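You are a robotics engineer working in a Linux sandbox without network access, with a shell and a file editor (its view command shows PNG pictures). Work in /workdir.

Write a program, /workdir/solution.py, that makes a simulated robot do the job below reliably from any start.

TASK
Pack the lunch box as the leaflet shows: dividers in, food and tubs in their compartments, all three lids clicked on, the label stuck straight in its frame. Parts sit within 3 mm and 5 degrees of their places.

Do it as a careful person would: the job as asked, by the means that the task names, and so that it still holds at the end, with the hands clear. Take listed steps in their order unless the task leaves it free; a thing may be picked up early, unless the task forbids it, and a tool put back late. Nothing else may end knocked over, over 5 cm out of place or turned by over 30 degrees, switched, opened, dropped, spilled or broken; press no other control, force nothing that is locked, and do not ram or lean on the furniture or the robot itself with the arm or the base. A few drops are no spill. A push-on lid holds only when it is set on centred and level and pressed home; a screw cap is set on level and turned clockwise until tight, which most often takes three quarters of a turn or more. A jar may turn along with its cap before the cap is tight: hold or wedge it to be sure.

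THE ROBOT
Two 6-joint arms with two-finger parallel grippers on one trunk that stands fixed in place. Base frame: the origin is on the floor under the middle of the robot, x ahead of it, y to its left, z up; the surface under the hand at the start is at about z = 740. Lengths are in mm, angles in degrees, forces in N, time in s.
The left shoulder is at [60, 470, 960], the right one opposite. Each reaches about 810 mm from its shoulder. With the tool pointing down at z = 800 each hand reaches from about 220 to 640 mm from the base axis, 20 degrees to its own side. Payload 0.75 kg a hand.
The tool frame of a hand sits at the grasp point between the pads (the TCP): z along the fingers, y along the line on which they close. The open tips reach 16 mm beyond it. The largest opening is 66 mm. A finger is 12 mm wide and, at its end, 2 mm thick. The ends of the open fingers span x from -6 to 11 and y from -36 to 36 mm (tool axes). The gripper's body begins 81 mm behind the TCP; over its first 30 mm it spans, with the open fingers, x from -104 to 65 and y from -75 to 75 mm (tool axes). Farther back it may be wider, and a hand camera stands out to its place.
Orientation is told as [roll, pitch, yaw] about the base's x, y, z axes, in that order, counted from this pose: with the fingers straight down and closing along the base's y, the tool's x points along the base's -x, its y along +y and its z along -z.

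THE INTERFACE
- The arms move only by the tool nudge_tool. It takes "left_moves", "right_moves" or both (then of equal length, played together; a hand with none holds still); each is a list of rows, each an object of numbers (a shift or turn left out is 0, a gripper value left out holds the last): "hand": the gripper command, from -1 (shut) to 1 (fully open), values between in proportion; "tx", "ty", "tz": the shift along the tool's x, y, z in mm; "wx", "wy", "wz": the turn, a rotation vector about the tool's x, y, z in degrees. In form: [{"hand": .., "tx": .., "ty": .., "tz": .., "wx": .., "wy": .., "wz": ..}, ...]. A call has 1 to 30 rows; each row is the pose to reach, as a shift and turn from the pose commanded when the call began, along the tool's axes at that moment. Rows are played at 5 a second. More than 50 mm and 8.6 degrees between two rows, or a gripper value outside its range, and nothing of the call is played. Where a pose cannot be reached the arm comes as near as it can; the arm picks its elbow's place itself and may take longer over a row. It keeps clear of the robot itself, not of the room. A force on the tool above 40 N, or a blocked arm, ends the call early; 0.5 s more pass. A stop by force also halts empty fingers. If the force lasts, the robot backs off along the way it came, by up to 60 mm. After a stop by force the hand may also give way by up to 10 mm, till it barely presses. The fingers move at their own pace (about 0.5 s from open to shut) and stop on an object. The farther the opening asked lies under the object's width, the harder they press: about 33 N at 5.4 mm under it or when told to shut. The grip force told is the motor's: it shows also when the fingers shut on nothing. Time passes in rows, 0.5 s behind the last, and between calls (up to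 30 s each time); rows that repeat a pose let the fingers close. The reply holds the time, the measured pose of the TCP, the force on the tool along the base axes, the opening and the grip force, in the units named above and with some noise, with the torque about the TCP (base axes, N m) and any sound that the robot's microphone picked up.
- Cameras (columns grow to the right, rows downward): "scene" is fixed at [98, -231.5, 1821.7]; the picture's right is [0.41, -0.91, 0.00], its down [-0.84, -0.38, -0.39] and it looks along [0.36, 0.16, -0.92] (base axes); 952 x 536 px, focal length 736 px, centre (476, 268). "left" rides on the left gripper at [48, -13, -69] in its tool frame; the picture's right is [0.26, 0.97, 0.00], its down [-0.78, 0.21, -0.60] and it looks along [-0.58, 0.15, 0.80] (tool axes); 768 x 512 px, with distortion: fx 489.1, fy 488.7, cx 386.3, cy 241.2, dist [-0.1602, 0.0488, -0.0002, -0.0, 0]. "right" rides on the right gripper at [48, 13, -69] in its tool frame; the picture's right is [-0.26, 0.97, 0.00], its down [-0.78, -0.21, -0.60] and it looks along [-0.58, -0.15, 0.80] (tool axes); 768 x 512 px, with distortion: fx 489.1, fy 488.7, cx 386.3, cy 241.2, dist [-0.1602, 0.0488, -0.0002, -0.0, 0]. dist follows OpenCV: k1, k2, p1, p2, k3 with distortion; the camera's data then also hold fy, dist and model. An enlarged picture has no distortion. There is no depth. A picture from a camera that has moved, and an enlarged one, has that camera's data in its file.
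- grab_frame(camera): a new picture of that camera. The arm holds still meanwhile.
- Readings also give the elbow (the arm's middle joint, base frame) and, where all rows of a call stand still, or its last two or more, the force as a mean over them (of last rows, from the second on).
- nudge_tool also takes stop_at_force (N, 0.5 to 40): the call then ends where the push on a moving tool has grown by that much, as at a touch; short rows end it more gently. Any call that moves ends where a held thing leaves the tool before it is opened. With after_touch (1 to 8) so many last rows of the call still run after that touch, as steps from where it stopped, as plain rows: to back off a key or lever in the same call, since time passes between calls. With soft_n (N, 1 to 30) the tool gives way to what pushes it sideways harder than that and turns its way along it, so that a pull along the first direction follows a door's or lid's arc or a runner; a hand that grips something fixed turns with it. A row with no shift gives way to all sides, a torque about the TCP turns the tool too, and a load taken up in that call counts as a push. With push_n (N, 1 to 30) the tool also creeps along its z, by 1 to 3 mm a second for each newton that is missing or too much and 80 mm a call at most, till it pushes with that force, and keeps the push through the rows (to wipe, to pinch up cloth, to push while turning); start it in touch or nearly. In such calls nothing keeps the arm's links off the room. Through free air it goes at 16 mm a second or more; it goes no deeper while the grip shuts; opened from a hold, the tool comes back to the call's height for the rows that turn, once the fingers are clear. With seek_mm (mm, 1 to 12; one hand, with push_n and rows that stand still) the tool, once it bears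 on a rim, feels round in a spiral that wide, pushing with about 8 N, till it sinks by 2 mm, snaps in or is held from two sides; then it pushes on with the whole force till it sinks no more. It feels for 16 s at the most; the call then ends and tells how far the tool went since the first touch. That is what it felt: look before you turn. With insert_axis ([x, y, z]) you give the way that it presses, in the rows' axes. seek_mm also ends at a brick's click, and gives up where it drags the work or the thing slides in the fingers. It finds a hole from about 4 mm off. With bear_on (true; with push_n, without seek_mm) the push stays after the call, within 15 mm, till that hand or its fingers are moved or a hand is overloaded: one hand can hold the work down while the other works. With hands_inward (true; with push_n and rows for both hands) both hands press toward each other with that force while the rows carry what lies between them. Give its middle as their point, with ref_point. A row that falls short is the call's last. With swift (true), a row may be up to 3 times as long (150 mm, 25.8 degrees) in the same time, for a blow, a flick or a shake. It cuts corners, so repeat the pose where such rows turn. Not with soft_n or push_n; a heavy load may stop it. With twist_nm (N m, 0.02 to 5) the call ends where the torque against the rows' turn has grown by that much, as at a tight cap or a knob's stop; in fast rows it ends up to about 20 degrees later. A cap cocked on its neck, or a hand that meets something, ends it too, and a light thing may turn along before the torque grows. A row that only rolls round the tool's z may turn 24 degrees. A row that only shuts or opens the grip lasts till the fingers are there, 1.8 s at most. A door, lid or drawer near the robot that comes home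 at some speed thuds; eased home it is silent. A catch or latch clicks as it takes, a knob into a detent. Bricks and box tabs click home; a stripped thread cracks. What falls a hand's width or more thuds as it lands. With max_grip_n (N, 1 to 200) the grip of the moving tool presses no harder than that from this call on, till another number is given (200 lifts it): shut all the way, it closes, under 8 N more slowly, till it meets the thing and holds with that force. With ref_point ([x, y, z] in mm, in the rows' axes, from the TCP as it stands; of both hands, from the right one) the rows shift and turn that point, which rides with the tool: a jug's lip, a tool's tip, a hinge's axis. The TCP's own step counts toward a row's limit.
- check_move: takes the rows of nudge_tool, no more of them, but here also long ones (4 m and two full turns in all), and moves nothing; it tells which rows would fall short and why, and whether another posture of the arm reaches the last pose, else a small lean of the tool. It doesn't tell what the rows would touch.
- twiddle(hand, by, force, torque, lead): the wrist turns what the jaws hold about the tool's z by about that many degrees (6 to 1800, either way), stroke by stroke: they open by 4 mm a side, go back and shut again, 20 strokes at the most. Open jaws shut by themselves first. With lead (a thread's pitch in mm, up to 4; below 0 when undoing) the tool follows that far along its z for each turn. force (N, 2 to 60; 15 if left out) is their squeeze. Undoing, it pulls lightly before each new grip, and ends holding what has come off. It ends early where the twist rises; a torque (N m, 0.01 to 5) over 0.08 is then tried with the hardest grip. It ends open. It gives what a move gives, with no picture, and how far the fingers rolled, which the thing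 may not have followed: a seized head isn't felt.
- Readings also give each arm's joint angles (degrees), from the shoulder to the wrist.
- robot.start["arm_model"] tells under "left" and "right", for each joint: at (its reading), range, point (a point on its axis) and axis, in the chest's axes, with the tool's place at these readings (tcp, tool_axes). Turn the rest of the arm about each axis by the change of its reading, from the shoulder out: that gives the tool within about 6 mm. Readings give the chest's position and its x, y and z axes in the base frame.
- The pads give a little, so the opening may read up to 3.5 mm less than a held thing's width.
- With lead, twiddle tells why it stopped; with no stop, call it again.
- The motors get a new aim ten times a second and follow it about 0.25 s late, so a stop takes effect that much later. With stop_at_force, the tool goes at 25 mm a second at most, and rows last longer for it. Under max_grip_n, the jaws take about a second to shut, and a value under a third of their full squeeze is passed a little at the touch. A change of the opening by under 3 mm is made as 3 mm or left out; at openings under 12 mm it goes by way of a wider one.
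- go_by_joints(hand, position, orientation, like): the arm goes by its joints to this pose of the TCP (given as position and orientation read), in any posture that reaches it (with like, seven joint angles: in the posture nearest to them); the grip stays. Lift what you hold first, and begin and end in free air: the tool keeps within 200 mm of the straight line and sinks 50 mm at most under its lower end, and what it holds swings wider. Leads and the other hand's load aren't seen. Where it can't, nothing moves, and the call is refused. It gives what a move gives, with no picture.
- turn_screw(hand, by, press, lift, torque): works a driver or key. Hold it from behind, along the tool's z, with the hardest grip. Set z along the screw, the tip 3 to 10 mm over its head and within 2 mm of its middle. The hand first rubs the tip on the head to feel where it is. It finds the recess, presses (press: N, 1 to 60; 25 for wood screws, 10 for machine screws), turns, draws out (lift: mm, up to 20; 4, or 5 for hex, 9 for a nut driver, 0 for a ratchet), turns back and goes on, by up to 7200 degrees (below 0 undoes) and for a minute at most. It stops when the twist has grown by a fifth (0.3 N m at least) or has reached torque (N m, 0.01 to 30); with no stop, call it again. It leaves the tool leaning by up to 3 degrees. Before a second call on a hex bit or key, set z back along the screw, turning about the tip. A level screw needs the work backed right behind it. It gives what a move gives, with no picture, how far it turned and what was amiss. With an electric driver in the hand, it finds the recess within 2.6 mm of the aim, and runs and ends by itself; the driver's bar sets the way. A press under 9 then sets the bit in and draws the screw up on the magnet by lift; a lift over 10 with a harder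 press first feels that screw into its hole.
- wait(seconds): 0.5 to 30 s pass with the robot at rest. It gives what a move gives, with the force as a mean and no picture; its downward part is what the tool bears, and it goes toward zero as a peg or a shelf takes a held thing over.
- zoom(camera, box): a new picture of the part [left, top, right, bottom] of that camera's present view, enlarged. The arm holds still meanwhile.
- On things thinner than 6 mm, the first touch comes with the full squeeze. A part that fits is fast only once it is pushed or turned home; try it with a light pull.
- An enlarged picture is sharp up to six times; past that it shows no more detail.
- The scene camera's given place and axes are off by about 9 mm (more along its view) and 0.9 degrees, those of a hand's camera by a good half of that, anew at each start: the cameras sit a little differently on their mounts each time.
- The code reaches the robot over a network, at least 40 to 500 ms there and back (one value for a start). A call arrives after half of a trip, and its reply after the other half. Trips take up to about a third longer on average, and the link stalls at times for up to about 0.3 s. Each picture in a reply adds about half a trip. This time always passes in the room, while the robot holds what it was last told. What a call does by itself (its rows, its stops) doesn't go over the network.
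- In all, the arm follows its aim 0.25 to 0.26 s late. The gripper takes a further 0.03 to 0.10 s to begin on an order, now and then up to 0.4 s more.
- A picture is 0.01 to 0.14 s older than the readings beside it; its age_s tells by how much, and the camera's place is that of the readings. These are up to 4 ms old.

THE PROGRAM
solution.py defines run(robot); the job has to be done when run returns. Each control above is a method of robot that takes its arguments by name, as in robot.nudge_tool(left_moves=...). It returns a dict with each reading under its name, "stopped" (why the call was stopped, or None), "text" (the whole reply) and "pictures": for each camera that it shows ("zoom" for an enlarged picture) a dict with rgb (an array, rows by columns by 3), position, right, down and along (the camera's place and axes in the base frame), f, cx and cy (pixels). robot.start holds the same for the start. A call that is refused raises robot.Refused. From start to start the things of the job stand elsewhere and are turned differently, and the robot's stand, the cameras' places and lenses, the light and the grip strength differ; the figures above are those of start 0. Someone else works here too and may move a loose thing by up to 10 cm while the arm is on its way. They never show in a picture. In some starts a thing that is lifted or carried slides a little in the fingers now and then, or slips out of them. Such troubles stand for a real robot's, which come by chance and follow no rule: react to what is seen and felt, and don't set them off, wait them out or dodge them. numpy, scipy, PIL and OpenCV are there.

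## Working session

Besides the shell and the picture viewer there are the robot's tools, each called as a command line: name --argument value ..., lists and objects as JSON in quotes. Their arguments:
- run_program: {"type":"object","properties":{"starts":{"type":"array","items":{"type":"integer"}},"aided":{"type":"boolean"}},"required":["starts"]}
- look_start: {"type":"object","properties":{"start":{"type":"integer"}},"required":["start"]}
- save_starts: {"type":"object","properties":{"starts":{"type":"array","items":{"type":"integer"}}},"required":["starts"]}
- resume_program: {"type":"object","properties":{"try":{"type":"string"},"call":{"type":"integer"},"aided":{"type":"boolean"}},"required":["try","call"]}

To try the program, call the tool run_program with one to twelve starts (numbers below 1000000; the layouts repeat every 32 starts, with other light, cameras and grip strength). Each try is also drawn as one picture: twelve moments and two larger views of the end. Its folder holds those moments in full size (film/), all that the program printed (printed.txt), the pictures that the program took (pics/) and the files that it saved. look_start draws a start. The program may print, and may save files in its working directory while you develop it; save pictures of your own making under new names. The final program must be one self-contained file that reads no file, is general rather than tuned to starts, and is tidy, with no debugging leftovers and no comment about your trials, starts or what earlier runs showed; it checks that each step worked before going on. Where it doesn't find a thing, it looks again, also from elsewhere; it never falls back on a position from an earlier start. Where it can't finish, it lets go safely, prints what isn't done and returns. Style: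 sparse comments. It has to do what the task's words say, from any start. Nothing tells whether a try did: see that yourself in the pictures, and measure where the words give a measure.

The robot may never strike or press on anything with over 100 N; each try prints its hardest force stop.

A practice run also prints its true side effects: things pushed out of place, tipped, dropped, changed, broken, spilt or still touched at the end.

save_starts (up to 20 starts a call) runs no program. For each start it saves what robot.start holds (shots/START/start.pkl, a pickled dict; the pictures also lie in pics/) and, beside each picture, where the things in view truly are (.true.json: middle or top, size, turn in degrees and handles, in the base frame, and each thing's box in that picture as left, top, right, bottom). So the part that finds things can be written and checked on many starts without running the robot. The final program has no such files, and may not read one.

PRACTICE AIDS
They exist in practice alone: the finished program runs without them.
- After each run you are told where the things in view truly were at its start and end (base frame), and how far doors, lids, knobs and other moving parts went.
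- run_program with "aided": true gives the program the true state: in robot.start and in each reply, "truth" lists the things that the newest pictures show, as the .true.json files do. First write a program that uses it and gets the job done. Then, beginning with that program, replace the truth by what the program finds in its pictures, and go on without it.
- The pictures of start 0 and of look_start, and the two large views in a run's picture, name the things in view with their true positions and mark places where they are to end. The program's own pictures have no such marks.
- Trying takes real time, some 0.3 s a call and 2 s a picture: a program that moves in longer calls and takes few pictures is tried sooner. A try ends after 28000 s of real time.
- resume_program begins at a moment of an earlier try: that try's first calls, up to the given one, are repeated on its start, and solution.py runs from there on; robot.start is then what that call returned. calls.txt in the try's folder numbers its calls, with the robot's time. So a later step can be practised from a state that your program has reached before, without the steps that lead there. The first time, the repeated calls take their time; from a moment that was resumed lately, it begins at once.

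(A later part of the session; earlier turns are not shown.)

```bash
cd /workdir && cat src/30_calib.py src/40_things.py
```

```text
# ---------------------------------------------------------------- calibration

BOX = np.array([123.0, 88.5, 50.0])
RIM = rectangle(BOX[0], BOX[1], BOX[2], 12, 4)


def finger_outline():
    """The edges of the open fingers' last 30 mm that the hand's camera sees against the room, in tool axes."""
    parts, y = [], OPENING / 2
    for s in (-1, 1):
        parts.append(segment([-2.15, s * (y + 0.27), 14], [-11.27, s * (y + 2.71), -12], [-1, 0, 0], 2))
        parts.append(segment([0, s * (y + 0.08), 16], [5, s * (y + 0.08), 16.42], [0, 0, 1], 1))
        parts.append(segment([8.88, s * (y + 2.39), 14], [14.18, s * (y + 13.9), -12], [0.3, s, 0], 2))
    return joined(parts)


def signed_distance(mask):
    mask = mask.astype(np.uint8)
    return cv2.distanceTransform(1 - mask, cv2.DIST_L2, 5) - cv2.distanceTransform(mask, cv2.DIST_L2, 5)


def dark_mask(view):
    level = cv2.blur(view.rgb.max(2), (3, 3))
    return cv2.dilate((level < 0.27 * np.percentile(level, 80)).astype(np.uint8), np.ones((5, 5))) > 0


def best_shifts(view, image, outline, reach, turn, count=1):
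    """The poses of the camera that best lay an outline on the picture's edges, by trying all."""
    smooth = cv2.GaussianBlur(image, (0, 0), 3.5)
    clear = cv2.erode((~view.hidden).astype(np.uint8), np.ones((11, 11)), borderValue=0)
    clear[[0, -1]] = clear[:, [0, -1]] = 0
    grad = [cv2.Sobel(smooth, cv2.CV_32F, 1 - k, k) * clear for k in (0, 1)]
    cap = np.percentile(np.hypot(*grad), 98.5)
    shifts = np.array(list(itertools.product(np.arange(-reach, reach + 1, 4), repeat=2)))
    found = []
    for roll, ahead in itertools.product(np.arange(-turn, turn + 0.1, 1.5), np.array([-1.5, 0, 1.5]) * turn):
        pose = view.pose * Pose([0, 0, ahead], rz(roll))
        uv = view.project(outline[0], pose)
        normal = view.edges(image, outline, 1, 0, pose)[2]
        col, row = np.moveaxis(np.clip(np.round(uv + shifts[:, None]), 0, view.size - 1).astype(int), -1, 0)
        score = np.clip(-grad[0][row, col] * normal[:, 0] - grad[1][row, col] * normal[:, 1], -cap / 2, cap).sum(1)
        du, dv = np.degrees(shifts[score.argmax()] / view.f)
        found.append((score.max(), pose * Pose(R=rot([dv, -du, 0]))))
    return [pose for _, pose in sorted(found, key=lambda entry: -entry[0])[:count]]


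def fit_camera(view, image, outline, least, reaches, sigma):
    """The camera's pose from known edges: pose, information, points on an edge, points in sight."""
    start = view.pose
    x, info, hits, in_sight = fit_edges(
        [(view, image, least, lambda y: placed(start * start.nudged(y).inv(), outline))], sigma, reaches)
    return start.nudged(x), info, hits, in_sight


def rim_outline(box, eye):
    """The rim's outer edge, less the sides that are seen from outside and so have no clear edge."""
    rim = placed(box, RIM)
    return rim[:, ((eye - rim[0]) * rim[1]).sum(1) < 0]


def softened(info, shift, turn):
    """A square root of a pose's information, given that the pose itself is only known so well."""
    floor = np.diag(np.repeat([shift, turn], 3) ** 2)
    return np.linalg.cholesky(np.linalg.inv(np.linalg.inv(info + 1e-6 * np.eye(6)) + floor)).T


def table_tint(view, box):
    """The camera's colour cast, from the grey table round the box."""
    points = box(joined(rectangle(BOX[0] + d, BOX[1] + d, 0, 0, 4) for d in (20, 35, 50, 70))[0])
    uv = view.project(points[view.shows(points)])
    colours = np.column_stack([view.sample(view.rgb[..., k], uv) for k in range(3)])
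    colours = colours[(colours.max(1) > 0.45 * np.percentile(colours.max(1), 75)) & (colours.min(1) < 245)]
    tints = colours / colours.mean(1, keepdims=True)
    tint = np.median(tints, 0)
    for _ in range(4):
        distance = np.abs(tints - tint).max(1)
        tint = np.median(tints[distance <= np.percentile(distance, 50)], 0)
    return tint * view.white / np.mean(tint * view.white)


def sight_rim(view, box, reach=0, turn=0.0):
    """Where the camera is if the box stands as given: pose and information, or None."""
    outline, start, best = rim_outline(box, view.pose.p), view.pose, (0, None)
    for guess in best_shifts(view, view.grey, outline, reach, turn, 4) if reach else [start]:
        view.pose = guess
        view.pose = fit_camera(view, view.grey, outline, 3, (12, 6), [6, 6, 6, 1.2, 1.2, 1.2])[0]
        pose, info, hits, in_sight = fit_camera(view, view.grey, outline, 3, (4, 2), [15, 15, 15, 3, 3, 3])
        if hits > max(35, 0.75 * in_sight, best[0]):
            best = (hits, (pose, info))
    view.pose = start
    return best[1]


class Calibration:
    """Joint offsets, camera mounts and the box's pose, from pictures of the box's rim and of the fingers."""
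    ARM_SIGMA = [1.5, 0.3, 0.3, 2.5, 2.0, 3.0, 1.0, 6, 6, 6, 0.7, 0.7, 0.7]

    def __init__(self, arms, box):
        self.arms, self.box = arms, box
        self.first_box = box
        self.x = np.zeros(29)
        self.sightings, self.mounts, self.tints = {}, {}, {}

    def apply(self, x):
        for arm, part in zip(self.arms, (x[:13], x[13:26])):
            arm.offset, arm.rise, arm.mount = part[:6], part[6], arm.told_mount.nudged(part[7:])
        self.box = self.first_box.nudged(np.r_[x[26:28], 0, 0, 0, x[28]])

    def errors(self, x):
        self.apply(x)
        errors = []
        for (arm, _), (q, seen, axes, weight) in self.sightings.items():
            error = seen.to(self.box.inv() * arm.forward(q) * arm.mount)
            errors.append(weight @ np.r_[axes @ error[:3], axes @ error[3:]])
        return np.array(errors + [weight @ seen.to(arm.mount) for arm, (seen, weight) in self.mounts.items()])

    def update(self):
        self.x = solve(lambda x: self.errors(x).ravel(), self.x, 2 * self.ARM_SIGMA + [20, 20, 2], scale=3.0)[0]
        self.apply(self.x)

    def see_fingers(self, arm, pictures):
        """The fingers are what stays dark in all pictures."""
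        view, outline = View(pictures[0], arm.told_mount), finger_outline()
        level = np.max([picture["rgb"].max(2) for picture in pictures], 0).astype(np.float32)
        cut = 0.55 * np.percentile(level, 80)
        distance, sigma = signed_distance(cv2.blur(level, (3, 3)) < cut), [6, 6, 6, 0.7, 0.7, 0.7]
        x = np.zeros(6)
        for scale in (40.0, 10.0, 3.0):
            x = solve(lambda y: view.sample(distance, view.project(outline[0], arm.told_mount.nudged(y)), 0) / scale,
                      x, sigma, scale=1.0, rounds=8)[0]
        view.pose = arm.told_mount.nudged(x)
        pose, info, hits, _ = fit_camera(view, -np.minimum(level, 1.25 * cut), outline, 4, (5, 3, 2), sigma)
        if hits < 0.7 * outline.shape[1]:
            raise Failed("the %s hand's camera doesn't make out the fingers" % arm.side)
        self.mounts[arm] = (pose, softened(info, 0.1, 0.07))

    def see_box(self, arm, key, q, picture, reach, turn):
        view = View(picture, arm.forward(q) * arm.mount)
        view.hidden = dark_mask(view)
        seen = sight_rim(view, self.box, reach, turn)
        self.sightings.pop((arm, key), None)
        if seen:
            self.tints[arm, key] = table_tint(View(picture, seen[0]), self.box)
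            self.sightings[arm, key] = (q, self.box.inv() * seen[0], self.box.R, softened(4 * seen[1], 0.25, 0.08))

    def fit(self, arm, shots):
        """Returns how many of the pictures agree with the result."""
        self.see_fingers(arm, [picture for _, picture in shots])
        self.update()
        for reach, turn in ((108, 7.5), (40, 3.0), (0, 0)):
            for key, (q, picture) in enumerate(shots):
                self.see_box(arm, key, q, picture, reach, turn)
            self.update()
        tints = sorted((tint for key, tint in self.tints.items() if key[0] is arm), key=lambda tint: tint[0] / tint[2])
        arm.white = tints[len(tints) // 3] if tints else arm.white
        errors = np.linalg.norm(self.errors(self.x), axis=1)
        return sum(key[0] is arm and error < 7 for key, error in zip(self.sightings, errors))

    def stations(self, arm, count):
        """Postures that show the box and between them tell most about the arm."""
        def camera(q, x):
            return arm.told(q + x[:6]) * arm.told_mount.nudged(x[6:])

        options, target = [], self.box.p + UP * 40
        outward = bearing(target - arm.shoulder)
        for turn, pitch, roll, distance in itertools.product((-120, -80, -40, 0, 40, 80, 120), (-35, -15, 5, 25),
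                                                             (-22, 0, 22), (230, 300, 380, 450)):
            R = rz(outward + turn) @ ry(pitch) @ rx(roll) @ DOWNWARD
            sight = R @ arm.told_mount.R @ unit([0, -0.2, 1])
            tool = Pose(target - distance * sight - R @ arm.told_mount.p, R)
            q = arm.joints(tool, None, 20, 12)
            if q is None or q[4] < 25 or tool.p[2] < TABLE + 150 or tool.p[0] > self.box.p[0] + 90:
                continue
            if sight[2] > -0.56 or norm(tool.p[:2] - arm.shoulder[:2]) < 200:
                continue
            base = camera(q, np.zeros(12))
            J = np.column_stack([base.to(camera(q, step)) / 0.01 for step in 0.01 * np.eye(12)])
            options.append((q, J * np.repeat([1, 4], 3)[:, None] * 230 / distance))
        info, chosen = np.diag(1 / np.delete(self.ARM_SIGMA, 6) ** 2), []
        for _ in range(min(count, len(options))):
            best = max(range(len(options)), key=lambda k: np.linalg.slogdet(info + options[k][1].T @ options[k][1])[1])
            q, J = options.pop(best)
            info += J.T @ J
            chosen.append(q)
        return sorted(chosen, key=lambda q: q[5])

    def run(self, arm, count=7):
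        shots = []
        for q in self.stations(arm, count):
            arm.swing(q, gap=OPENING)
            if not shots:
                arm.feel_play()
            arm.relax()
            picture = arm.picture()
            shots.append((arm.q, picture))
        return self.fit(arm, shots) >= count - 2


def find_box(view):
    """The box in a wide view: an evenly bright rectangle of its size with darker ground all round."""
    step = 3.0
    top, seen, grid = view.flat(view.grey, (430, -100), (330, 480), TABLE + BOX[2], step)
    top = np.log(top + 5)
    ground = np.median(top[seen & (top > np.percentile(top[seen], 45))])
    rough = np.abs(top - cv2.medianBlur(top, 5))
    top = np.clip(top - ground, -0.1, 0.45)
    offsets = np.stack(np.meshgrid(*[np.arange(-56, 57) * step] * 2, 0, indexing="ij"), -1)[:, :, 0]
    best = (-np.inf, None)
    for yaw in range(-90, 90, 3):
        beyond = (np.abs(offsets @ rz(yaw))[..., :2] - BOX[:2]).max(-1)
        inner, band, outer = (np.float32(m / m.sum()) for m in
                              (beyond < -25, (beyond < 0) & (beyond >= -9), (beyond > 3) & (beyond < 20)))
        score = cv2.filter2D(top, -1, (inner + band) / 2 - outer) - 12 * cv2.filter2D(rough, -1, inner)
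        if score.max() > best[0]:
            best = (score.max(), standing(*grid.reshape(-1, 3)[score.argmax(), :2], TABLE, yaw))
    return best[1] if best[0] > 0.05 else None


# ---------------------------------------------------------------- things

FLOOR = 4.0
TRAY = np.array([144.0, 84.5, 12.0])
LYING = np.array([6.0, 6.0, 0.01, 0.01, 0.01, 8.0])


def block(xs, ys, zs):
    return np.array(list(itertools.product(xs, ys, zs)), float)


def turned(*rings):
    return np.vstack([circle(radius, z, 48)[0] for radius, z in rings])


def lump(a, b, height, power, upright):
    """A superellipsoid."""
    ring = circle(1, 0, 48)[0]
    ring = ring / (np.abs(ring) ** power).sum(1, keepdims=True) ** (1 / power) * [a, b, 0]
    return np.vstack([ring * (1 - abs(t) ** upright) ** (1 / upright) + UP * (1 + t) * height / 2
                      for t in np.sin(np.linspace(-1.45, 1.45, 13))])


def silhouette(hull, eye, step):
    """The outline of a convex body, seen from a place."""
    middle = hull.mean(0)
    sight = unit(middle - eye)
    side = unit(np.cross(sight, [0.3, 0.9, 0.1]))
    flat = (hull - eye) @ np.array([side, np.cross(sight, side)]).T * (norm(middle - eye) / ((hull - eye) @ sight))[:, None]
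    order = cv2.convexHull(np.float32(flat), returnPoints=False).ravel()
    order = np.r_[order, order[0]]
    way = np.r_[0, np.cumsum(np.linalg.norm(np.diff(flat[order], axis=0), axis=1))]
    marks = np.arange(step / 2, way[-1], step)
    points = np.column_stack([np.interp(marks, way, hull[order, k]) for k in range(3)])
    along = unit(np.diff(hull[order], axis=0))[np.searchsorted(way, marks) - 1]
    outward = unit(np.cross(along, points - eye))
    outward *= np.sign(((points - middle) * outward).sum(1))[:, None]
    return np.stack([points, outward, np.cross(unit(points - eye), outward)])


class Kind:
    """A convex shape that stands on its origin and is gripped across its y.

    colour: red against the table's brightness, green over red and blue over red, then how far each of these and its
    mottling may stray. channels: the mix of colours in which it
    is brighter than its ground, by at least contrast. marks: edges to use in place of its silhouette. rough: how far
    its true outline strays, in mm.
    """

    def __init__(self, name, hull, colour=None, channels=(0, 0, -1), contrast=0.2, marks=None, rough=1.0,
                 round=False, squeeze=200.0, hold=14.0):
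        self.name, self.hull, self.colour, self.channels, self.contrast = name, hull, colour, channels, contrast
        self.marks, self.rough, self.round, self.squeeze, self.hold = marks, rough, round, squeeze, hold
        self.half, self.height = np.ptp(hull[:, :2], axis=0) / 2, hull[:, 2].max()
        self.corner = 0.0 if len(hull) == 8 else self.half[1] * (1.0 if round else 0.6)
        self.level = self.height / 2 if marks is None else marks[0, 0, 2]

    def outline(self, pose, eye):
        """In the thing's own axes."""
        if self.marks is not None:
            return self.marks
        return silhouette(self.hull, pose.inv()(eye), 1.0 + self.half[0] / 60)

    def image(self, rgb, brightness):
        return rgb @ np.float32(self.channels) / np.float32(brightness * self.contrast)

    def likeness(self, view, pose):
        """How well the colour at a pose suits this kind, from 0 to 1."""
        ring = circle(1, 0, 16)[0] * np.r_[self.half, 0]
        points = pose(np.vstack([ring * part for part in (0.5, 0.6, 0.7)]) + UP * 0.85 * self.height)
        uv = view.project(points[view.shows(points)])
        if self.colour is None or len(uv) < 8:
            return float(self.colour is None)
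        colours = np.array([view.sample(view.rgb[..., k], uv) for k in range(3)]) + 3
        r, g, b = np.median(colours, 1)
        mottle = np.divide(*np.percentile(colours.sum(0), (85, 15)))
        miss = np.log(np.array([r / view.brightness, g / r, b / r, mottle]) / (*self.colour[0], 1)) / self.colour[1]
        return float(np.exp(-0.5 * miss @ miss))


class Divider(Kind):
    """Known by its bright top face and its ends."""

    def __init__(self, name, length):
        a = length / 2
        super().__init__(name, block((-a, a), (-1.5, 1.5), (0, 40)), ((0.6, 0.39, 0.23), (0.6, 0.35, 0.6, 9)), (1, -1, 0),
                         0.1, rectangle(a, 1.5, 40, 0.7, 2.5), hold=28)

    def outline(self, pose, eye):
        sides = silhouette(self.hull, pose.inv()(eye), 1.5)
        return joined([self.marks, sides[:, (np.abs(sides[0, :, 0]) > self.half[0] - 0.01) & (sides[0, :, 2] > 5)]])


class Crumbed(Kind):
    """Known by how vivid it is, which its shadow doesn't change."""

    def image(self, rgb, brightness):
        return (rgb[..., 0] - rgb[..., 2]) / (rgb[..., 0] + rgb[..., 2] + np.float32(0.1 * brightness)) / 0.25


class ClearLid(Kind):
    """Known by the bright disc inside its skirt and, from afar, by the skirt being darker than the table."""

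    def outline(self, pose, eye):
        if norm(eye - pose.p) < 400:
            return self.marks
        return joined([self.marks, silhouette(self.hull, pose.inv()(eye), 1.5) * [[[1]], [[-1]], [[1]]]])


def frame_marks(a, b, z):
    inner = rectangle(a - 2.4, b - 2.4, z, 2, 2)
    inner[1] *= -1
    return joined([rectangle(a, b, z, 2, 2), inner])


LONG = Divider("long divider", 239)
SHORT = Divider("short divider", 170)
CROQUETTE = Crumbed("croquette", lump(34, 25, 30, 2.8, 2.7) + [0.8, -1.4, 0], ((1.11, 0.57, 0.19), (0.4, 0.25, 0.6, 2)), rough=3, squeeze=4.5)
RIB = Kind("rib", lump(30, 19.5, 28, 3.5, 3.5) @ rz(-1.6), ((0.44, 0.53, 0.49), (0.5, 0.4, 0.5, 3)), rough=2, squeeze=4.5)
BITE = Crumbed("chicken bite", lump(17.7, 17.7, 28, 2, 2.7), ((0.82, 0.48, 0.21), (0.4, 0.25, 0.6, 2)), rough=3, round=True,
            squeeze=4.5)
ROLL = Kind("rice roll", turned((18.5, 0), (18.5, 22)), ((1.38, 1, 1), (0.3, 0.1, 0.12, 1.5)), (0, 0, 1),
            marks=circle(17.7, 22, 80), round=True, squeeze=4.5, hold=15)
RADISH = Kind("radish tub", turned((22, 0), (25, 30)), ((1.45, 1.05, 0.94), (0.3, 0.1, 0.2, 0.3)), (0, 1, -1), 0.08, circle(24.8, 30, 100), round=True,
              squeeze=8.0, hold=22)
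SAUCE = Kind("sauce tub", turned((22, 0), (25, 30)), ((0.64, 0.36, 0.28), (0.5, 0.35, 0.5, 1)), (1, -0.5, -0.5), 0.1, circle(24.8, 30, 100), round=True, squeeze=8.0, hold=22)
TUB_LID = ClearLid("tub lid", turned((29, 0), (29, 11)), ((1.03, 1, 1), (0.25, 0.06, 0.08, 0.2)), (0.33, 0.34, 0.33), 0.03,
                   circle(26.2, 10, 100), rough=1.3, round=True, squeeze=12.0, hold=7)
BIG_LID = Kind("big lid", block((-127, 127), (-92.5, 92.5), (0, 12)), None, (0, 0.3, 0.7), 0.12, frame_marks(32.3, 42.3, 12),
               hold=20)
LABEL = Kind("label", block((-25, 25), (-35, 35), (0, 0.2)), ((1.43, 1, 1), (0.35, 0.12, 0.15, 9)), (1, 0, 0),
             marks=rectangle(25, 35, 0, 1.5, 1.5))
LUNCH_BOX = Kind("box", block((-123, 123), (-88.5, 88.5), (0, 50)), None, (0.33, 0.34, 0.33), 0.08, RIM)


class Thing:
    """Its place is in the box's axes; so is its seat, once it lies in the box."""

    def __init__(self, kind, x=0.0, y=0.0, z=FLOOR, yaw=0.0):
        self.kind, self.place = kind, standing(x, y, z, yaw)
        self.box = self.seat = self.last = None
        self.tries = 0

    @property
    def pose(self):
        return self.box.pose * self.seat if self.box else self.seat

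    def put(self, pose, box=None):
        self.box, self.seat = box, box.pose.inv() * pose if box else pose

    def lose(self, where=None):
        self.last = self.pose if where is None else Pose(where, (self.pose or self.last).R)
        self.put(None)

    def miss(self):
        """How far it lies from its place, in mm and in degrees."""
        if not self.box:
            return np.inf, np.inf
        return norm((self.seat.p - self.place.p)[:2]), abs(wrap(self.seat.yaw - self.place.yaw, 180)) * (not self.kind.round)


def search(view, kind, centre, half, floor, yaw=0.0, turn=90.0, credit=0.0):
    """Likely poses of a thing that stands within a rectangle of the table, each with a score of at most 1."""
    step, found, eye = 1.5, [], view.pose.p
    half = np.broadcast_to(half, 2)
    counts = np.ceil(half / 90).astype(int)
    tile = half / counts
    reach = int(norm(kind.half) / step) + 16
    yaws = [0] if kind.round else yaw + np.linspace(-turn, turn, 2 * int(turn * kind.half.max() / kind.rough / 130) + 3)
    image = kind.image(view.rgb, view.brightness)
    for index in itertools.product(*map(range, counts)):
        middle = np.r_[centre[:2] - half + (2 * np.array(index) + 1) * tile, floor + kind.level]
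        top, seen, grid = view.flat(image, middle[:2], tile + reach * step, middle[2], step)
        seen = np.float32(cv2.erode(seen.view(np.uint8), np.ones((3, 3))))
        if not seen.any():
            continue
        blur = max(0.8, 0.6 * kind.rough)
        slope = np.stack(np.gradient(cv2.GaussianBlur(top, (0, 0), blur)))
        slope *= seen / (np.hypot(*slope) + 0.2 / blur)
        best, best_yaw = np.zeros(top.shape), np.zeros(top.shape)
        for angle in yaws:
            pose = standing(*middle[:2], floor, angle)
            outline = placed(pose, kind.outline(pose, eye))
            points, beside, ahead = (eye + (p - eye) * (middle[2] - eye[2]) / (p[:, 2:] - eye[2])
                                     for p in (outline[0], outline[0] + outline[1], outline[0] + outline[2]))
            outward = np.cross(unit(ahead - points), UP)
            outward *= np.sign(((beside - points) * outward).sum(1))[:, None]
            ends = np.abs(outline[1] @ pose.R[:, 0]) > 0.5
            weight = (1 + ends * len(ends) / max(1, ends.sum()) * isinstance(kind, Divider))
            kernel = np.zeros((3, 2 * reach + 1, 2 * reach + 1), np.float32)
            cells = tuple(np.clip(np.round((points - middle)[:, :2] / step).astype(int) + reach, 0, 2 * reach).T)
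            for layer, values in zip(kernel, (-outward[:, 0], -outward[:, 1], 1)):
                np.add.at(layer, cells, values * weight / weight.sum())
            score = sum(cv2.filter2D(slope[k], -1, kernel[k]) for k in (0, 1))
            score /= np.sqrt(np.maximum(cv2.filter2D(seen, -1, kernel[2]), 0.2))
            best_yaw[score > best] = angle
            best = np.maximum(best, score)
        peaks = (best == cv2.dilate(best, np.ones((7, 7)))) & (best > 0.15)
        for i, j in np.argwhere(peaks[reach:-reach, reach:-reach]) + reach:
            pose = standing(*grid[i, j, :2], floor, best_yaw[i, j])
            found.append((best[i, j] * max(credit, kind.likeness(view, pose)) ** 0.5, pose))
    return sorted(found, key=lambda entry: -entry[0])


def fit_pose(kind, pose, views, sigma=LYING, reach=5.0, pivot=None):
    """Lays a thing's outline on the pictures; sigma is in the axes of the pivot, or else the thing's own.

    Returns the pose, the share of the outline in sight that lies on an edge, and the share in sight.
    """
    pivot = pivot or pose
    rest = pivot.inv() * pose

    def moved(x):
        return pivot * Pose(x[:3], rot(x[3:6])) * rest

    def grown(outline, x):
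        return placed(moved(x), np.stack([outline[0] + x[6] * outline[1], outline[1], outline[2]]))

    scale = max(view.pixels_per_mm(pose.p) for view in views)
    images = [cv2.GaussianBlur(kind.image(view.rgb, view.brightness), (0, 0), max(0.5, 0.2 * kind.rough * scale))
              for view in views]
    sigma = np.r_[sigma[:3], np.multiply(sigma[3:], 0.001 if kind.round else 1), 0.1 * kind.rough]
    x, least = np.zeros(7), 0.3 / max(1.0, 0.25 * kind.rough * scale)
    for mm in (reach, max(reach / 2, kind.rough), kind.rough, kind.rough):
        outlines = [kind.outline(moved(x), view.pose.p) for view in views]
        parts = [(view, image, least, lambda y, outline=outline: grown(outline, y))
                 for view, image, outline in zip(views, images, outlines)]
        x, _, hits, in_sight = fit_edges(parts, sigma, [max(2.0, round(mm * scale))], x, max(0.6, 0.6 * (kind.rough - 1) * scale))
    dbg('      fit', kind.name, x, hits, in_sight) if globals().get('VERBOSE') else 0
    return moved(x), hits / max(in_sight, 10), in_sight / sum(outline.shape[1] for outline in outlines)
```

```bash
cd /workdir && cat src/50_plan.py src/60_cell.py
```

```text
# ---------------------------------------------------------------- room and grasps

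PAD = np.array([3.0, 0.0, 11.0])
HAND_BODY = [((-32, 28), (-75, 75), (-105, -81)), ((-45, 40), (-45, 45), (-215, -105)), ((38, 62), (-25, 25), (-84, -60)),
             ((-104, -45), (-24, 24), (-135, -97))]


def finger(gap, side, depths):
    return np.vstack([block(np.linspace(-1.45 - 0.35 * t, 8.47 + 0.2 * t, 4),
                            side * (gap / 2 + np.array([0.094 * t, 1.5 + 0.44 * min(t, 58)])), [16 - t]) for t in depths])


@functools.lru_cache(64)
def hand_points(gap):
    """Points on the hand's surface, in tool axes."""
    depths = np.r_[0:48:3, 48:98:7]
    body = [block(*(np.linspace(a, b, int((b - a) / 25) + 2) for a, b in part)) for part in HAND_BODY]
    return np.vstack([finger(gap, 1, depths), finger(gap, -1, depths)] + body)


def arm_parts(arm, q):
    """The arm as convex bodies."""
    tool, q = arm.forward(q), q + arm.offset
    elbow = arm.shoulder + arm.upper * (rz(arm.sense * q[0]) @ ry(q[1] + arm.crook))[:, 2]
    cube = block(*[(-38, 38)] * 3)
    return ([tool(finger(arm.width, side, np.arange(0, 98, 4))) for side in (1, -1)]
            + [tool(block((-15, 0, 21), side * (arm.width / 2 + np.array([2.5, 16, 31])), (-30, -55, -81))) for side in (1, -1)]
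            + [tool(block(*part)) for part in HAND_BODY]
            + [np.vstack([elbow + cube, end + cube]) for end in (arm.shoulder, tool([0, 0, -arm.hand]))])


class Solid:
    """A block that stands on the origin of its pose; corner rounds its upright edges and bevel its level ones."""

    def __init__(self, pose, a, b, height, corner=0.0, bevel=0.0):
        self.pose, self.half = pose * Pose([0, 0, height / 2]), np.array([a, b, height / 2])
        self.corner, self.bevel = corner, bevel

    def distance(self, points):
        d = np.abs((points - self.pose.p) @ self.pose.R) - self.half + [self.corner, self.corner, self.bevel]
        out = np.maximum(d, 0)
        flat = np.hypot(out[..., 0], out[..., 1]) + np.minimum(d[..., :2].max(-1), 0) - self.corner + self.bevel
        return np.hypot(np.maximum(flat, 0), out[..., 2]) + np.minimum(np.maximum(flat, d[..., 2]), 0) - self.bevel

    def corners(self):
        return self.pose(block(*[(-h, h) for h in self.half]))


PLATFORM = Solid(standing(-124, 0, 0), 300, 650, 862)


def solid_of(kind, pose):
    return Solid(pose, *kind.half, kind.height, kind.corner, 11.0 * (kind.rough > 1.5))


def walls(pose, a, b, height, thickness):
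    return ([Solid(pose * Pose([s * (a - thickness / 2), 0, 0]), thickness / 2, b, height) for s in (1, -1)]
            + [Solid(pose * Pose([0, s * (b - thickness / 2), 0]), a, thickness / 2, height) for s in (1, -1)])


def clearance(poses, points, solids, most=30.0):
    """For each pose, how near its points come to any of the solids."""
    cloud = np.array([pose(points) for pose in poses])
    least = np.full(len(poses), most)
    for solid in solids:
        extent = np.abs(solid.pose.R) @ solid.half + most
        low = cloud[..., 2].min(0) < solid.pose.p[2] + extent[2]
        if low.any():
            near = (np.abs(cloud[:, low, :2] - solid.pose.p[:2]) < extent[:2]).all(-1).any(1)
            least[near] = np.minimum(least[near], solid.distance(cloud[near][:, low]).min(1))
    return least


@functools.lru_cache(None)
def grasps(kind):
    """Tool poses in the thing's axes, each as (cost, on taking it, once it hangs in the fingers)."""
    spots, rolls, pitches = [(0, 0, 0, 0), (1.5, 0, 3, 0), (4, 0, 5.5, 0)], [0], range(-40, 41, 10)
    upright = kind in (LONG, SHORT)
    if kind is TUB_LID:
        spots = spots[:1]
    elif upright:
        spots = [(abs(x) / 25, x, 0, 0) for x in ((0, -40, 40) if kind is LONG else (-24, 24))]
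        rolls, pitches = [0, -4, 4, -8, 8, -13, 13, -18, 18, -24, 24, -30, 30], range(-30, 31, 10)
    elif kind is BIG_LID:
        spots, pitches = [(0, x, 0, 90) for x in (-80, 80)], range(-30, 31, 10)
    elif kind.rough > 1.5:
        rolls = [0, -12, 12, -23, 23] if kind.round else [0, -6, 6]
    options = []
    for (cost, x, z, yaw), pitch, roll in itertools.product(spots, pitches, rolls):
        rise = abs(roll) / (5 if upright else 9)
        taking = standing(x, 0, kind.hold + z + rise, yaw) * Pose(R=rx(roll) @ ry(pitch) @ DOWNWARD) * Pose(-PAD)
        hanging = standing(x, 0, kind.hold) * Pose(R=ry(pitch) @ DOWNWARD) * Pose(-PAD) if upright else taking
        cost += (pitch / 15) ** 2 + abs(pitch) / 20 + abs(roll) * (1 if upright else (1 + z) / 8)
        lowest = taking(hand_points(grip_width(kind) + 8))[:, 2].min()
        options.append((cost + 2 * max(0, 2.5 - lowest) ** 2, taking, hanging))
    return sorted(options, key=lambda entry: entry[0])


def turns(kind, pose):
    return [pose * Pose(R=rz(angle)) for angle in range(0, 360, 15 if kind.round else 180)]


def reach_cost(arm, tool, rise):
    """What speaks against a posture, and its joint angles; None where the tool can't be there and rise from it."""
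    span = max(norm(tool.up(z)([0, 0, -arm.hand]) - arm.shoulder) for z in (0, rise))
    spare = arm.upper + arm.fore - span
    q = arm.joints(tool, None, 4, np.array([8, 1, 8, 8, 8, 8])) if 4 < spare < 385 else None
    if q is None or q[4] < 15:
        return None
    return max(0, 30 - spare) ** 2 / 120 + max(0, 70 - spare) / 25 + (q[5] / 140) ** 4 + (q[3] / 60) ** 2, q


def stances(arm, poses, grasp, points, solids, soft):
    """The poses of a thing at which this grasp is possible, as (cost, pose, joint angles)."""
    options = [(pose, reach_cost(arm, pose * grasp, TABLE + 65 - pose.p[2])) for pose in poses]
    options = [(pose, *found) for pose, found in options if found]
    if not options:
        return []
    tools = [pose * grasp for pose, _, _ in options]
    room, far = clearance(tools, points, solids, 8.0), clearance(tools, points, soft, 15.0)
    return [(cost + 0.5 * max(0, 5 - r) ** 2 + (15 - f) / 10, pose, q)
            for (pose, cost, q), r, f in zip(options, room, far) if r > -1.5]


class Plan:
    """One arm takes a thing and sets it down at the pose end. The tool's poses are in the thing's axes."""

    def __init__(self, cost, arm, taking, hanging, end, gap):
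        self.cost, self.arm, self.taking, self.hanging, self.end, self.gap = cost, arm, taking, hanging, end, gap


def grip_width(kind):
    return 14.0 if kind is BIG_LID else 2 * kind.half[1] - 1.5 * (kind.rough - 1) * (kind.rough > 1.5)


def best_plan(arms, kind, start, end, solids, soft, margins=(7, 4), dislike=None):
    """The cheapest way to bring a thing from start to end; margins are the fingers' play on each side as they take it."""
    best, narrow = None, hand_points(min(OPENING, grip_width(kind) + 2))
    for (cost, taking, hanging), arm in itertools.product(grasps(kind), arms):
        if best and cost > best.cost:
            break
        ends = [entry for entry in stances(arm, turns(kind, end), hanging, narrow, solids, soft)
                if not best or cost + entry[0] < best.cost]
        lean = 180 - hanging.tilt
        for extra, margin in enumerate(margins if ends else ()):
            gap = min(OPENING, grip_width(kind) + 2 * margin)
            starts = stances(arm, turns(kind, start), taking, hand_points(gap), solids, soft)
            for (a, first, p), (b, last, q) in itertools.product(starts, ends):
                total = cost + 2 * extra + a + b + abs(p[5] - q[5]) / 120 * (1 + lean / 8)
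                total += dislike(arm, q) if dislike else 0
                if not best or total < best.cost:
                    turn = start.inv() * first
                    total += 3 * (kind in (CROQUETTE, RIB) and abs(wrap(last.yaw - turn.yaw - end.yaw)) > 90)
                    if not best or total < best.cost:
                        best = Plan(total, arm, turn * taking, turn * hanging, last * turn.inv(), gap)
            if starts and min(entry[0] for entry in starts) < 2:
                break
    return best


# ---------------------------------------------------------------- seeing and moving

# Where to look first: the middle and half size of a part of the table, counted from the box.
ZONES = [((235, 0), (115, 250), (LONG, SHORT)), ((-40, 365), (150, 195), (CROQUETTE, RIB, BITE, ROLL)),
         ((195, 210), (225, 135), (SAUCE, RADISH, TUB_LID)), ((215, 445), (205, 125), (SAUCE, RADISH, TUB_LID)),
         ((85, -295), (200, 120), (LABEL, BIG_LID))]
CARRY = TABLE + 64
FLOORS = {LONG: 6.0, SHORT: 6.0, CROQUETTE: FLOOR, RIB: FLOOR, BITE: FLOOR, ROLL: FLOOR, LABEL: 75.5}


class Cell:
    """The robot with its calibrated cameras, and what it knows of the things."""

    def __init__(self, robot, things):
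        self.robot, self.things = robot, things
        self.right, self.left = self.arms = [Arm(robot, "right"), Arm(robot, "left")]
        self.scene_pose = told_pose(robot.start["pictures"]["scene"])
        self.scene_white = np.ones(3)
        self.wide = self.home = self.tray = None
        self.box = Thing(LUNCH_BOX)
        self.fixtures, self.leaflet = [], []

    def of_kind(self, *kinds):
        return [thing for thing in self.things if thing.kind in kinds]

    def solids(self, *without):
        solids = self.fixtures + [PLATFORM]
        if self.box.pose:
            solids += walls(self.box.pose, *BOX, 3)
        if self.tray:
            solids += walls(self.tray, *TRAY, 5)
        return solids + [solid_of(thing.kind, thing.pose) for thing in self.things if thing.pose and thing not in without]

    def route(self, arm, start, end, points, load):
        """A way by the joints that keeps these points of the tool clear of everything."""
        solids = self.solids(load) + [Solid(standing(0, 0, 0), 2000, 2000, TABLE)]
        if self.box.pose:
            solids.append(solid_of(LUNCH_BOX, self.box.pose))
        needed = clearance([arm.forward(start), arm.forward(end)], points, solids, 22.0).min() - 2
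        for lift in (0, 1.5, 3, 5, 8, 12, 18, 26):
            path = arm.arc(start, end, lift)
            between = [(p + q) / 2 for p, q in zip([start] + path, path)]
            if clearance([arm.forward(q) for q in path + between], points, solids).min() >= needed:
                break
        return path

    def aloft(self, arm, q, points, level):
        """The posture above q in which these points of the tool clear a level, drawn in as far as that takes."""
        pose = arm.forward(q)
        rise = level - pose(points)[:, 2].min()
        if rise < 3:
            return q
        inward = unit((arm.shoulder - pose.p) * [1, 1, 0])
        for back in range(0, 200, 3):
            high = arm.joints(pose.up(rise).shifted(inward * back), q, 2, 1)
            if high is not None:
                return high
        raise Failed("the %s hand can't rise" % arm.side)

    def travel(self, arm, goal, load=None, held=None, gap=None, level=CARRY):
        """Rises, goes by the joints and comes down on a pose or posture; held is the load's pose in tool axes."""
        end = arm.joints(goal, None, 1, 1) if isinstance(goal, Pose) else goal
        if end is None:
            raise Failed("the %s hand can't reach its place" % arm.side)
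        points = hand_points(round(max(arm.gap, arm.width, gap or 0)))
        if load:
            points = np.vstack([points, held(surface(load.kind))])
        first, last = (self.aloft(arm, q, points, level) for q in (arm.q, end))
        path = arm.line(arm.forward(first), 100) + self.route(arm, first, last, points, load)
        path += arm.line(arm.forward(end), 90, last) if last is not end else []
        if not arm.track(path, gap) or norm(arm.pose.p - arm.forward(end).p) > 18:
            raise Mishap("the %s hand was stopped on its way" % arm.side)

    def park(self, arm, posture=READY):
        for _ in range(3):
            if np.abs(arm.q - posture).max() < 4:
                return
            try:
                self.travel(arm, posture, level=CARRY + 15)
            except Mishap as mishap:
                dbg("   mishap", mishap)
                continue

    def masked(self, view, own=None):
        for arm in self.arms:
            for part in arm_parts(arm, arm.q)[:4 if arm is own else None]:
                view.hide(part, 5 if own else 4 * view.pixels_per_mm(part[0]))
        if not own:
            dark = cv2.morphologyEx(np.uint8(view.rgb.max(2) < 0.62 * view.brightness), cv2.MORPH_CLOSE, np.ones((11, 11)))
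            view.hidden &= cv2.dilate(dark, np.ones((7, 7))) > 0
        return view

    def covering(self, arm, q):
        """The share of the big lid's frame that the arm would hide from the scene camera."""
        frame, covered = self.wide.project(self.box.pose.up(55)(BIG_LID.marks[0, ::12]), self.scene_pose), set()
        for part in arm_parts(arm, q):
            hull = cv2.convexHull(np.float32(self.wide.project(part, self.scene_pose)))
            covered |= {k for k, uv in enumerate(frame) if cv2.pointPolygonTest(hull, tuple(uv), False) > 0}
        return len(covered) / len(frame)

    def scene(self, centre=None, half=None):
        """The scene camera's view, enlarged round a place if one is given."""
        if centre is not None:
            a, b = np.broadcast_to(half, 2)
            uv = self.wide.project(block((-a, a), (-b, b), (0, 60)) + np.r_[centre[:2], TABLE], self.scene_pose)
            uv = np.clip(uv, 0, self.wide.size)
            if np.ptp(uv, axis=0).min() > 20:
                reply = self.robot.zoom(camera="scene", box=[int(v) for v in np.r_[uv.min(0), uv.max(0)]])
                view = View(reply["pictures"]["zoom"], self.scene_pose, self.scene_white)
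                return self.masked(view)
        self.wide = View(self.robot.grab_frame(camera="scene")["pictures"]["scene"], self.scene_pose, self.scene_white)
        return self.masked(self.wide)

    def glance(self, arm):
        picture = arm.picture()
        return self.masked(View(picture, arm.pose * arm.mount, arm.white), arm)

    def scene_on_box(self, box):
        """Where the scene camera is if the box stands as given, or None."""
        close = self.scene(box.p, 160)
        rim, sigma = placed(box, RIM), [9, 9, 16, 0.5, 0.5, 0.7]
        close.pose = best_shifts(close, close.grey, rim, 48, 3.0)[0]
        pose, _, hits, in_sight = fit_camera(close, close.grey, rim, 2, (12, 6, 3, 2, 2), sigma)
        dbg("   scene", self.scene_pose.to(pose), hits, in_sight)
        return pose if hits > 0.7 * max(in_sight, 100) else None

    def calibrate(self):
        for arm in self.arms:
            self.park(arm, ASIDE)
        for _ in range(4):
            box = find_box(self.scene())
            before = box and self.scene_on_box(box)
            if not before:
                continue
            self.scene_white = table_tint(self.wide, box)
            self.box.put(box)
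            calibration, agreed = Calibration(self.arms, box), True
            for arm in self.arms:
                agreed = calibration.run(arm) and agreed
                self.park(arm, ASIDE)
            dbg("calibration", calibration.x, np.linalg.norm(calibration.errors(calibration.x), axis=1), calibration.apply(calibration.x), [a.play for a in self.arms])
            after = self.scene_on_box(box)
            rim = box(RIM[0])
            if agreed and after and np.abs((before.inv()(rim) - after.inv()(rim))[:, :2]).max() < 1.5:
                self.box.put(calibration.box)
                self.home = calibration.box.p
                self.scene_pose = calibration.box * box.inv() * after
                return
        raise Failed("the cameras couldn't be calibrated on the box")

    def taken(self, kind, pose, by=None):
        """Whether another thing is known to stand there."""
        others = [thing for thing in self.things if thing.pose and thing is not by and thing.kind is not LABEL
                  and not (thing.box and thing.kind in (LONG, SHORT))]
        return kind is not LUNCH_BOX and any(
            Solid(thing.pose, *thing.kind.half, 100).distance(pose.p + 20 * UP) < max(10, kind.half[1] / 3) for thing in others)

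    def sight(self, view, thing, candidates):
        """The first of a search's candidates that is free and fits the thing's outline, or None."""
        kind = thing.kind
        for score, pose in candidates[:8]:
            if score > 0.22 and not self.taken(kind, pose, thing):
                pose, fitting, visible = fit_pose(kind, pose, [view], reach=2.5)
                dbg("      sight", kind.name, pose.p, "%.1f score %.2f fit %.2f vis %.2f like %.2f" % (pose.yaw, score, fitting, visible, kind.likeness(view, pose)), truth_of("", pose.p))
                if fitting > (0.8 if kind is LUNCH_BOX else 0.3 + 0.3 / kind.rough ** 2) and visible > 0.2:
                    return pose
        return None

    def resight(self, view, thing, reach, turn):
        """Corrects the pose of a thing that stands about where it did. Returns whether it is seen."""
        slotted = thing.box and isinstance(thing.kind, Divider)
        pose = self.sight(view, thing, [(1, thing.pose)]) if slotted or thing is self.box else None
        if not pose and not slotted:
            pose = self.sight(view, thing, search(view, thing.kind, thing.pose.p, reach, thing.pose.p[2], thing.pose.yaw, turn, 0.35))
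        if pose:
            thing.put(Pose(pose.p, thing.pose.R) if thing.kind.round or not turn else pose, thing.box)
        return bool(pose)

    def track_box(self):
        """A close view of the box; finds it anew if it has been moved."""
        for _ in range(3):
            view = self.scene(self.box.pose.p, 105 + 35 * np.abs(self.box.pose.R[:2, 0]))
            if self.resight(view, self.box, 12, 4):
                return view
            self.resight(self.scene(self.box.pose.p, 260), self.box, 130, 50)
        raise Mishap("the box isn't in sight")

    def floor_at(self, p):
        for pose, half in ((self.box.pose, BOX), (self.tray, TRAY)):
            if pose and (np.abs(pose.inv()(p))[:2] < half[:2]).all():
                return TABLE + FLOOR
        return TABLE

    def seek(self, view, thing, centre, half):
        """Looks for a lost thing in a view. Returns whether it is found."""
        kind = thing.kind
        floor = TABLE + FLOORS.get(kind, 0.0) * (kind in (LONG, SHORT, LABEL))
        pose = self.sight(view, thing, search(view, kind, centre, half, floor, thing.last.yaw if thing.last else -90))
        if not pose:
            return False
        sight = pose(UP * kind.level) - view.pose.p
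        pose = pose.shifted(sight * (max(floor, self.floor_at(pose.p)) - floor) / sight[2])
        inside = (np.abs(self.box.pose.inv()(pose.p))[:2] < BOX[:2]).all()
        thing.put(pose, self.box if inside else None)
        return True

    def find(self, thing):
        """Looks round where a thing was last seen and where its kind is laid out, then with the arms elsewhere."""
        areas = [(thing.last.p, np.array([130, 130]))] if thing.last else []
        areas += [(self.home[:2] + shift, np.add(half, 60)) for shift, half, kinds in ZONES if thing.kind in kinds]
        for posture in (READY, ASIDE):
            for arm in self.arms:
                self.park(arm, posture)
            for centre, half in areas:
                if self.seek(self.scene(centre, half + thing.kind.half[0]), thing, centre, half):
                    return
        raise Failed("the %s isn't to be found" % thing.kind.name)

    def update(self, thing):
        """Makes sure of where a loose thing and its neighbours stand."""
        centre = thing.pose.p
        view = self.scene(centre, 130)
        for other in self.things:
            if other.pose and not other.box and norm((other.pose.p - centre)[:2]) < 110:
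                if view.shows(other.pose(other.kind.hull)).mean() > 0.9 and not self.resight(view, other, 6, 4):
                    other.lose()
        for other in self.things:
            if not other.pose:
                self.find(other)

    def survey(self):
        for shift, half, kinds in ZONES:
            centre, half = self.home[:2] + shift, np.array(half, float)
            view = self.scene(centre, half + 25)
            for kind in kinds:
                missing = [thing for thing in self.of_kind(kind) if not thing.pose]
                candidates = missing and search(view, kind, centre, half, TABLE + FLOORS.get(kind, 0.0), -90,
                                                30 if isinstance(kind, Divider) else 90)
                for thing in missing:
                    thing.put(self.sight(view, thing, candidates))
        self.furnish()

    def furnish(self):
        """Places the tray, the rack, the leaflet and the dispenser by the things that they hold."""
        food = [thing.pose.p[:2] for thing in self.of_kind(CROQUETTE, RIB, BITE, ROLL) if thing.pose]
        if len(food) > 4:
            centre, size, angle = cv2.minAreaRect(np.float32(food))
            self.tray = standing(*centre, TABLE, angle + 90 * (size[0] < size[1]))
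        dividers = [thing.pose for thing in self.of_kind(LONG, SHORT) if thing.pose]
        if dividers:
            middle = np.mean([pose.p for pose in dividers], 0)
            self.fixtures.append(Solid(standing(*middle[:2], TABLE, dividers[0].yaw), 72, 50, 17))
            back = max(pose.p[0] for pose in dividers) + 60
            self.leaflet = [Solid(Pose([back, middle[1], TABLE], ry(15)) * Pose([50, 0, 0]), 50, 270, 320)]
        label = self.of_kind(LABEL)[0]
        if label.pose:
            if label.pose.R[0, 1] < 0:
                label.put(label.pose * Pose(R=rz(180)))
            self.fixtures.append(Solid(label.pose * Pose([0, 53, TABLE - label.pose.p[2]]), 59, 55, 75))


def surface(kind):
    """Points on a thing's surface."""
    if len(kind.hull) > 8:
        return kind.hull[::2]
    return block(*(np.linspace(-h, h, int(h / 8) + 2) for h in kind.half), (0, kind.height))
```

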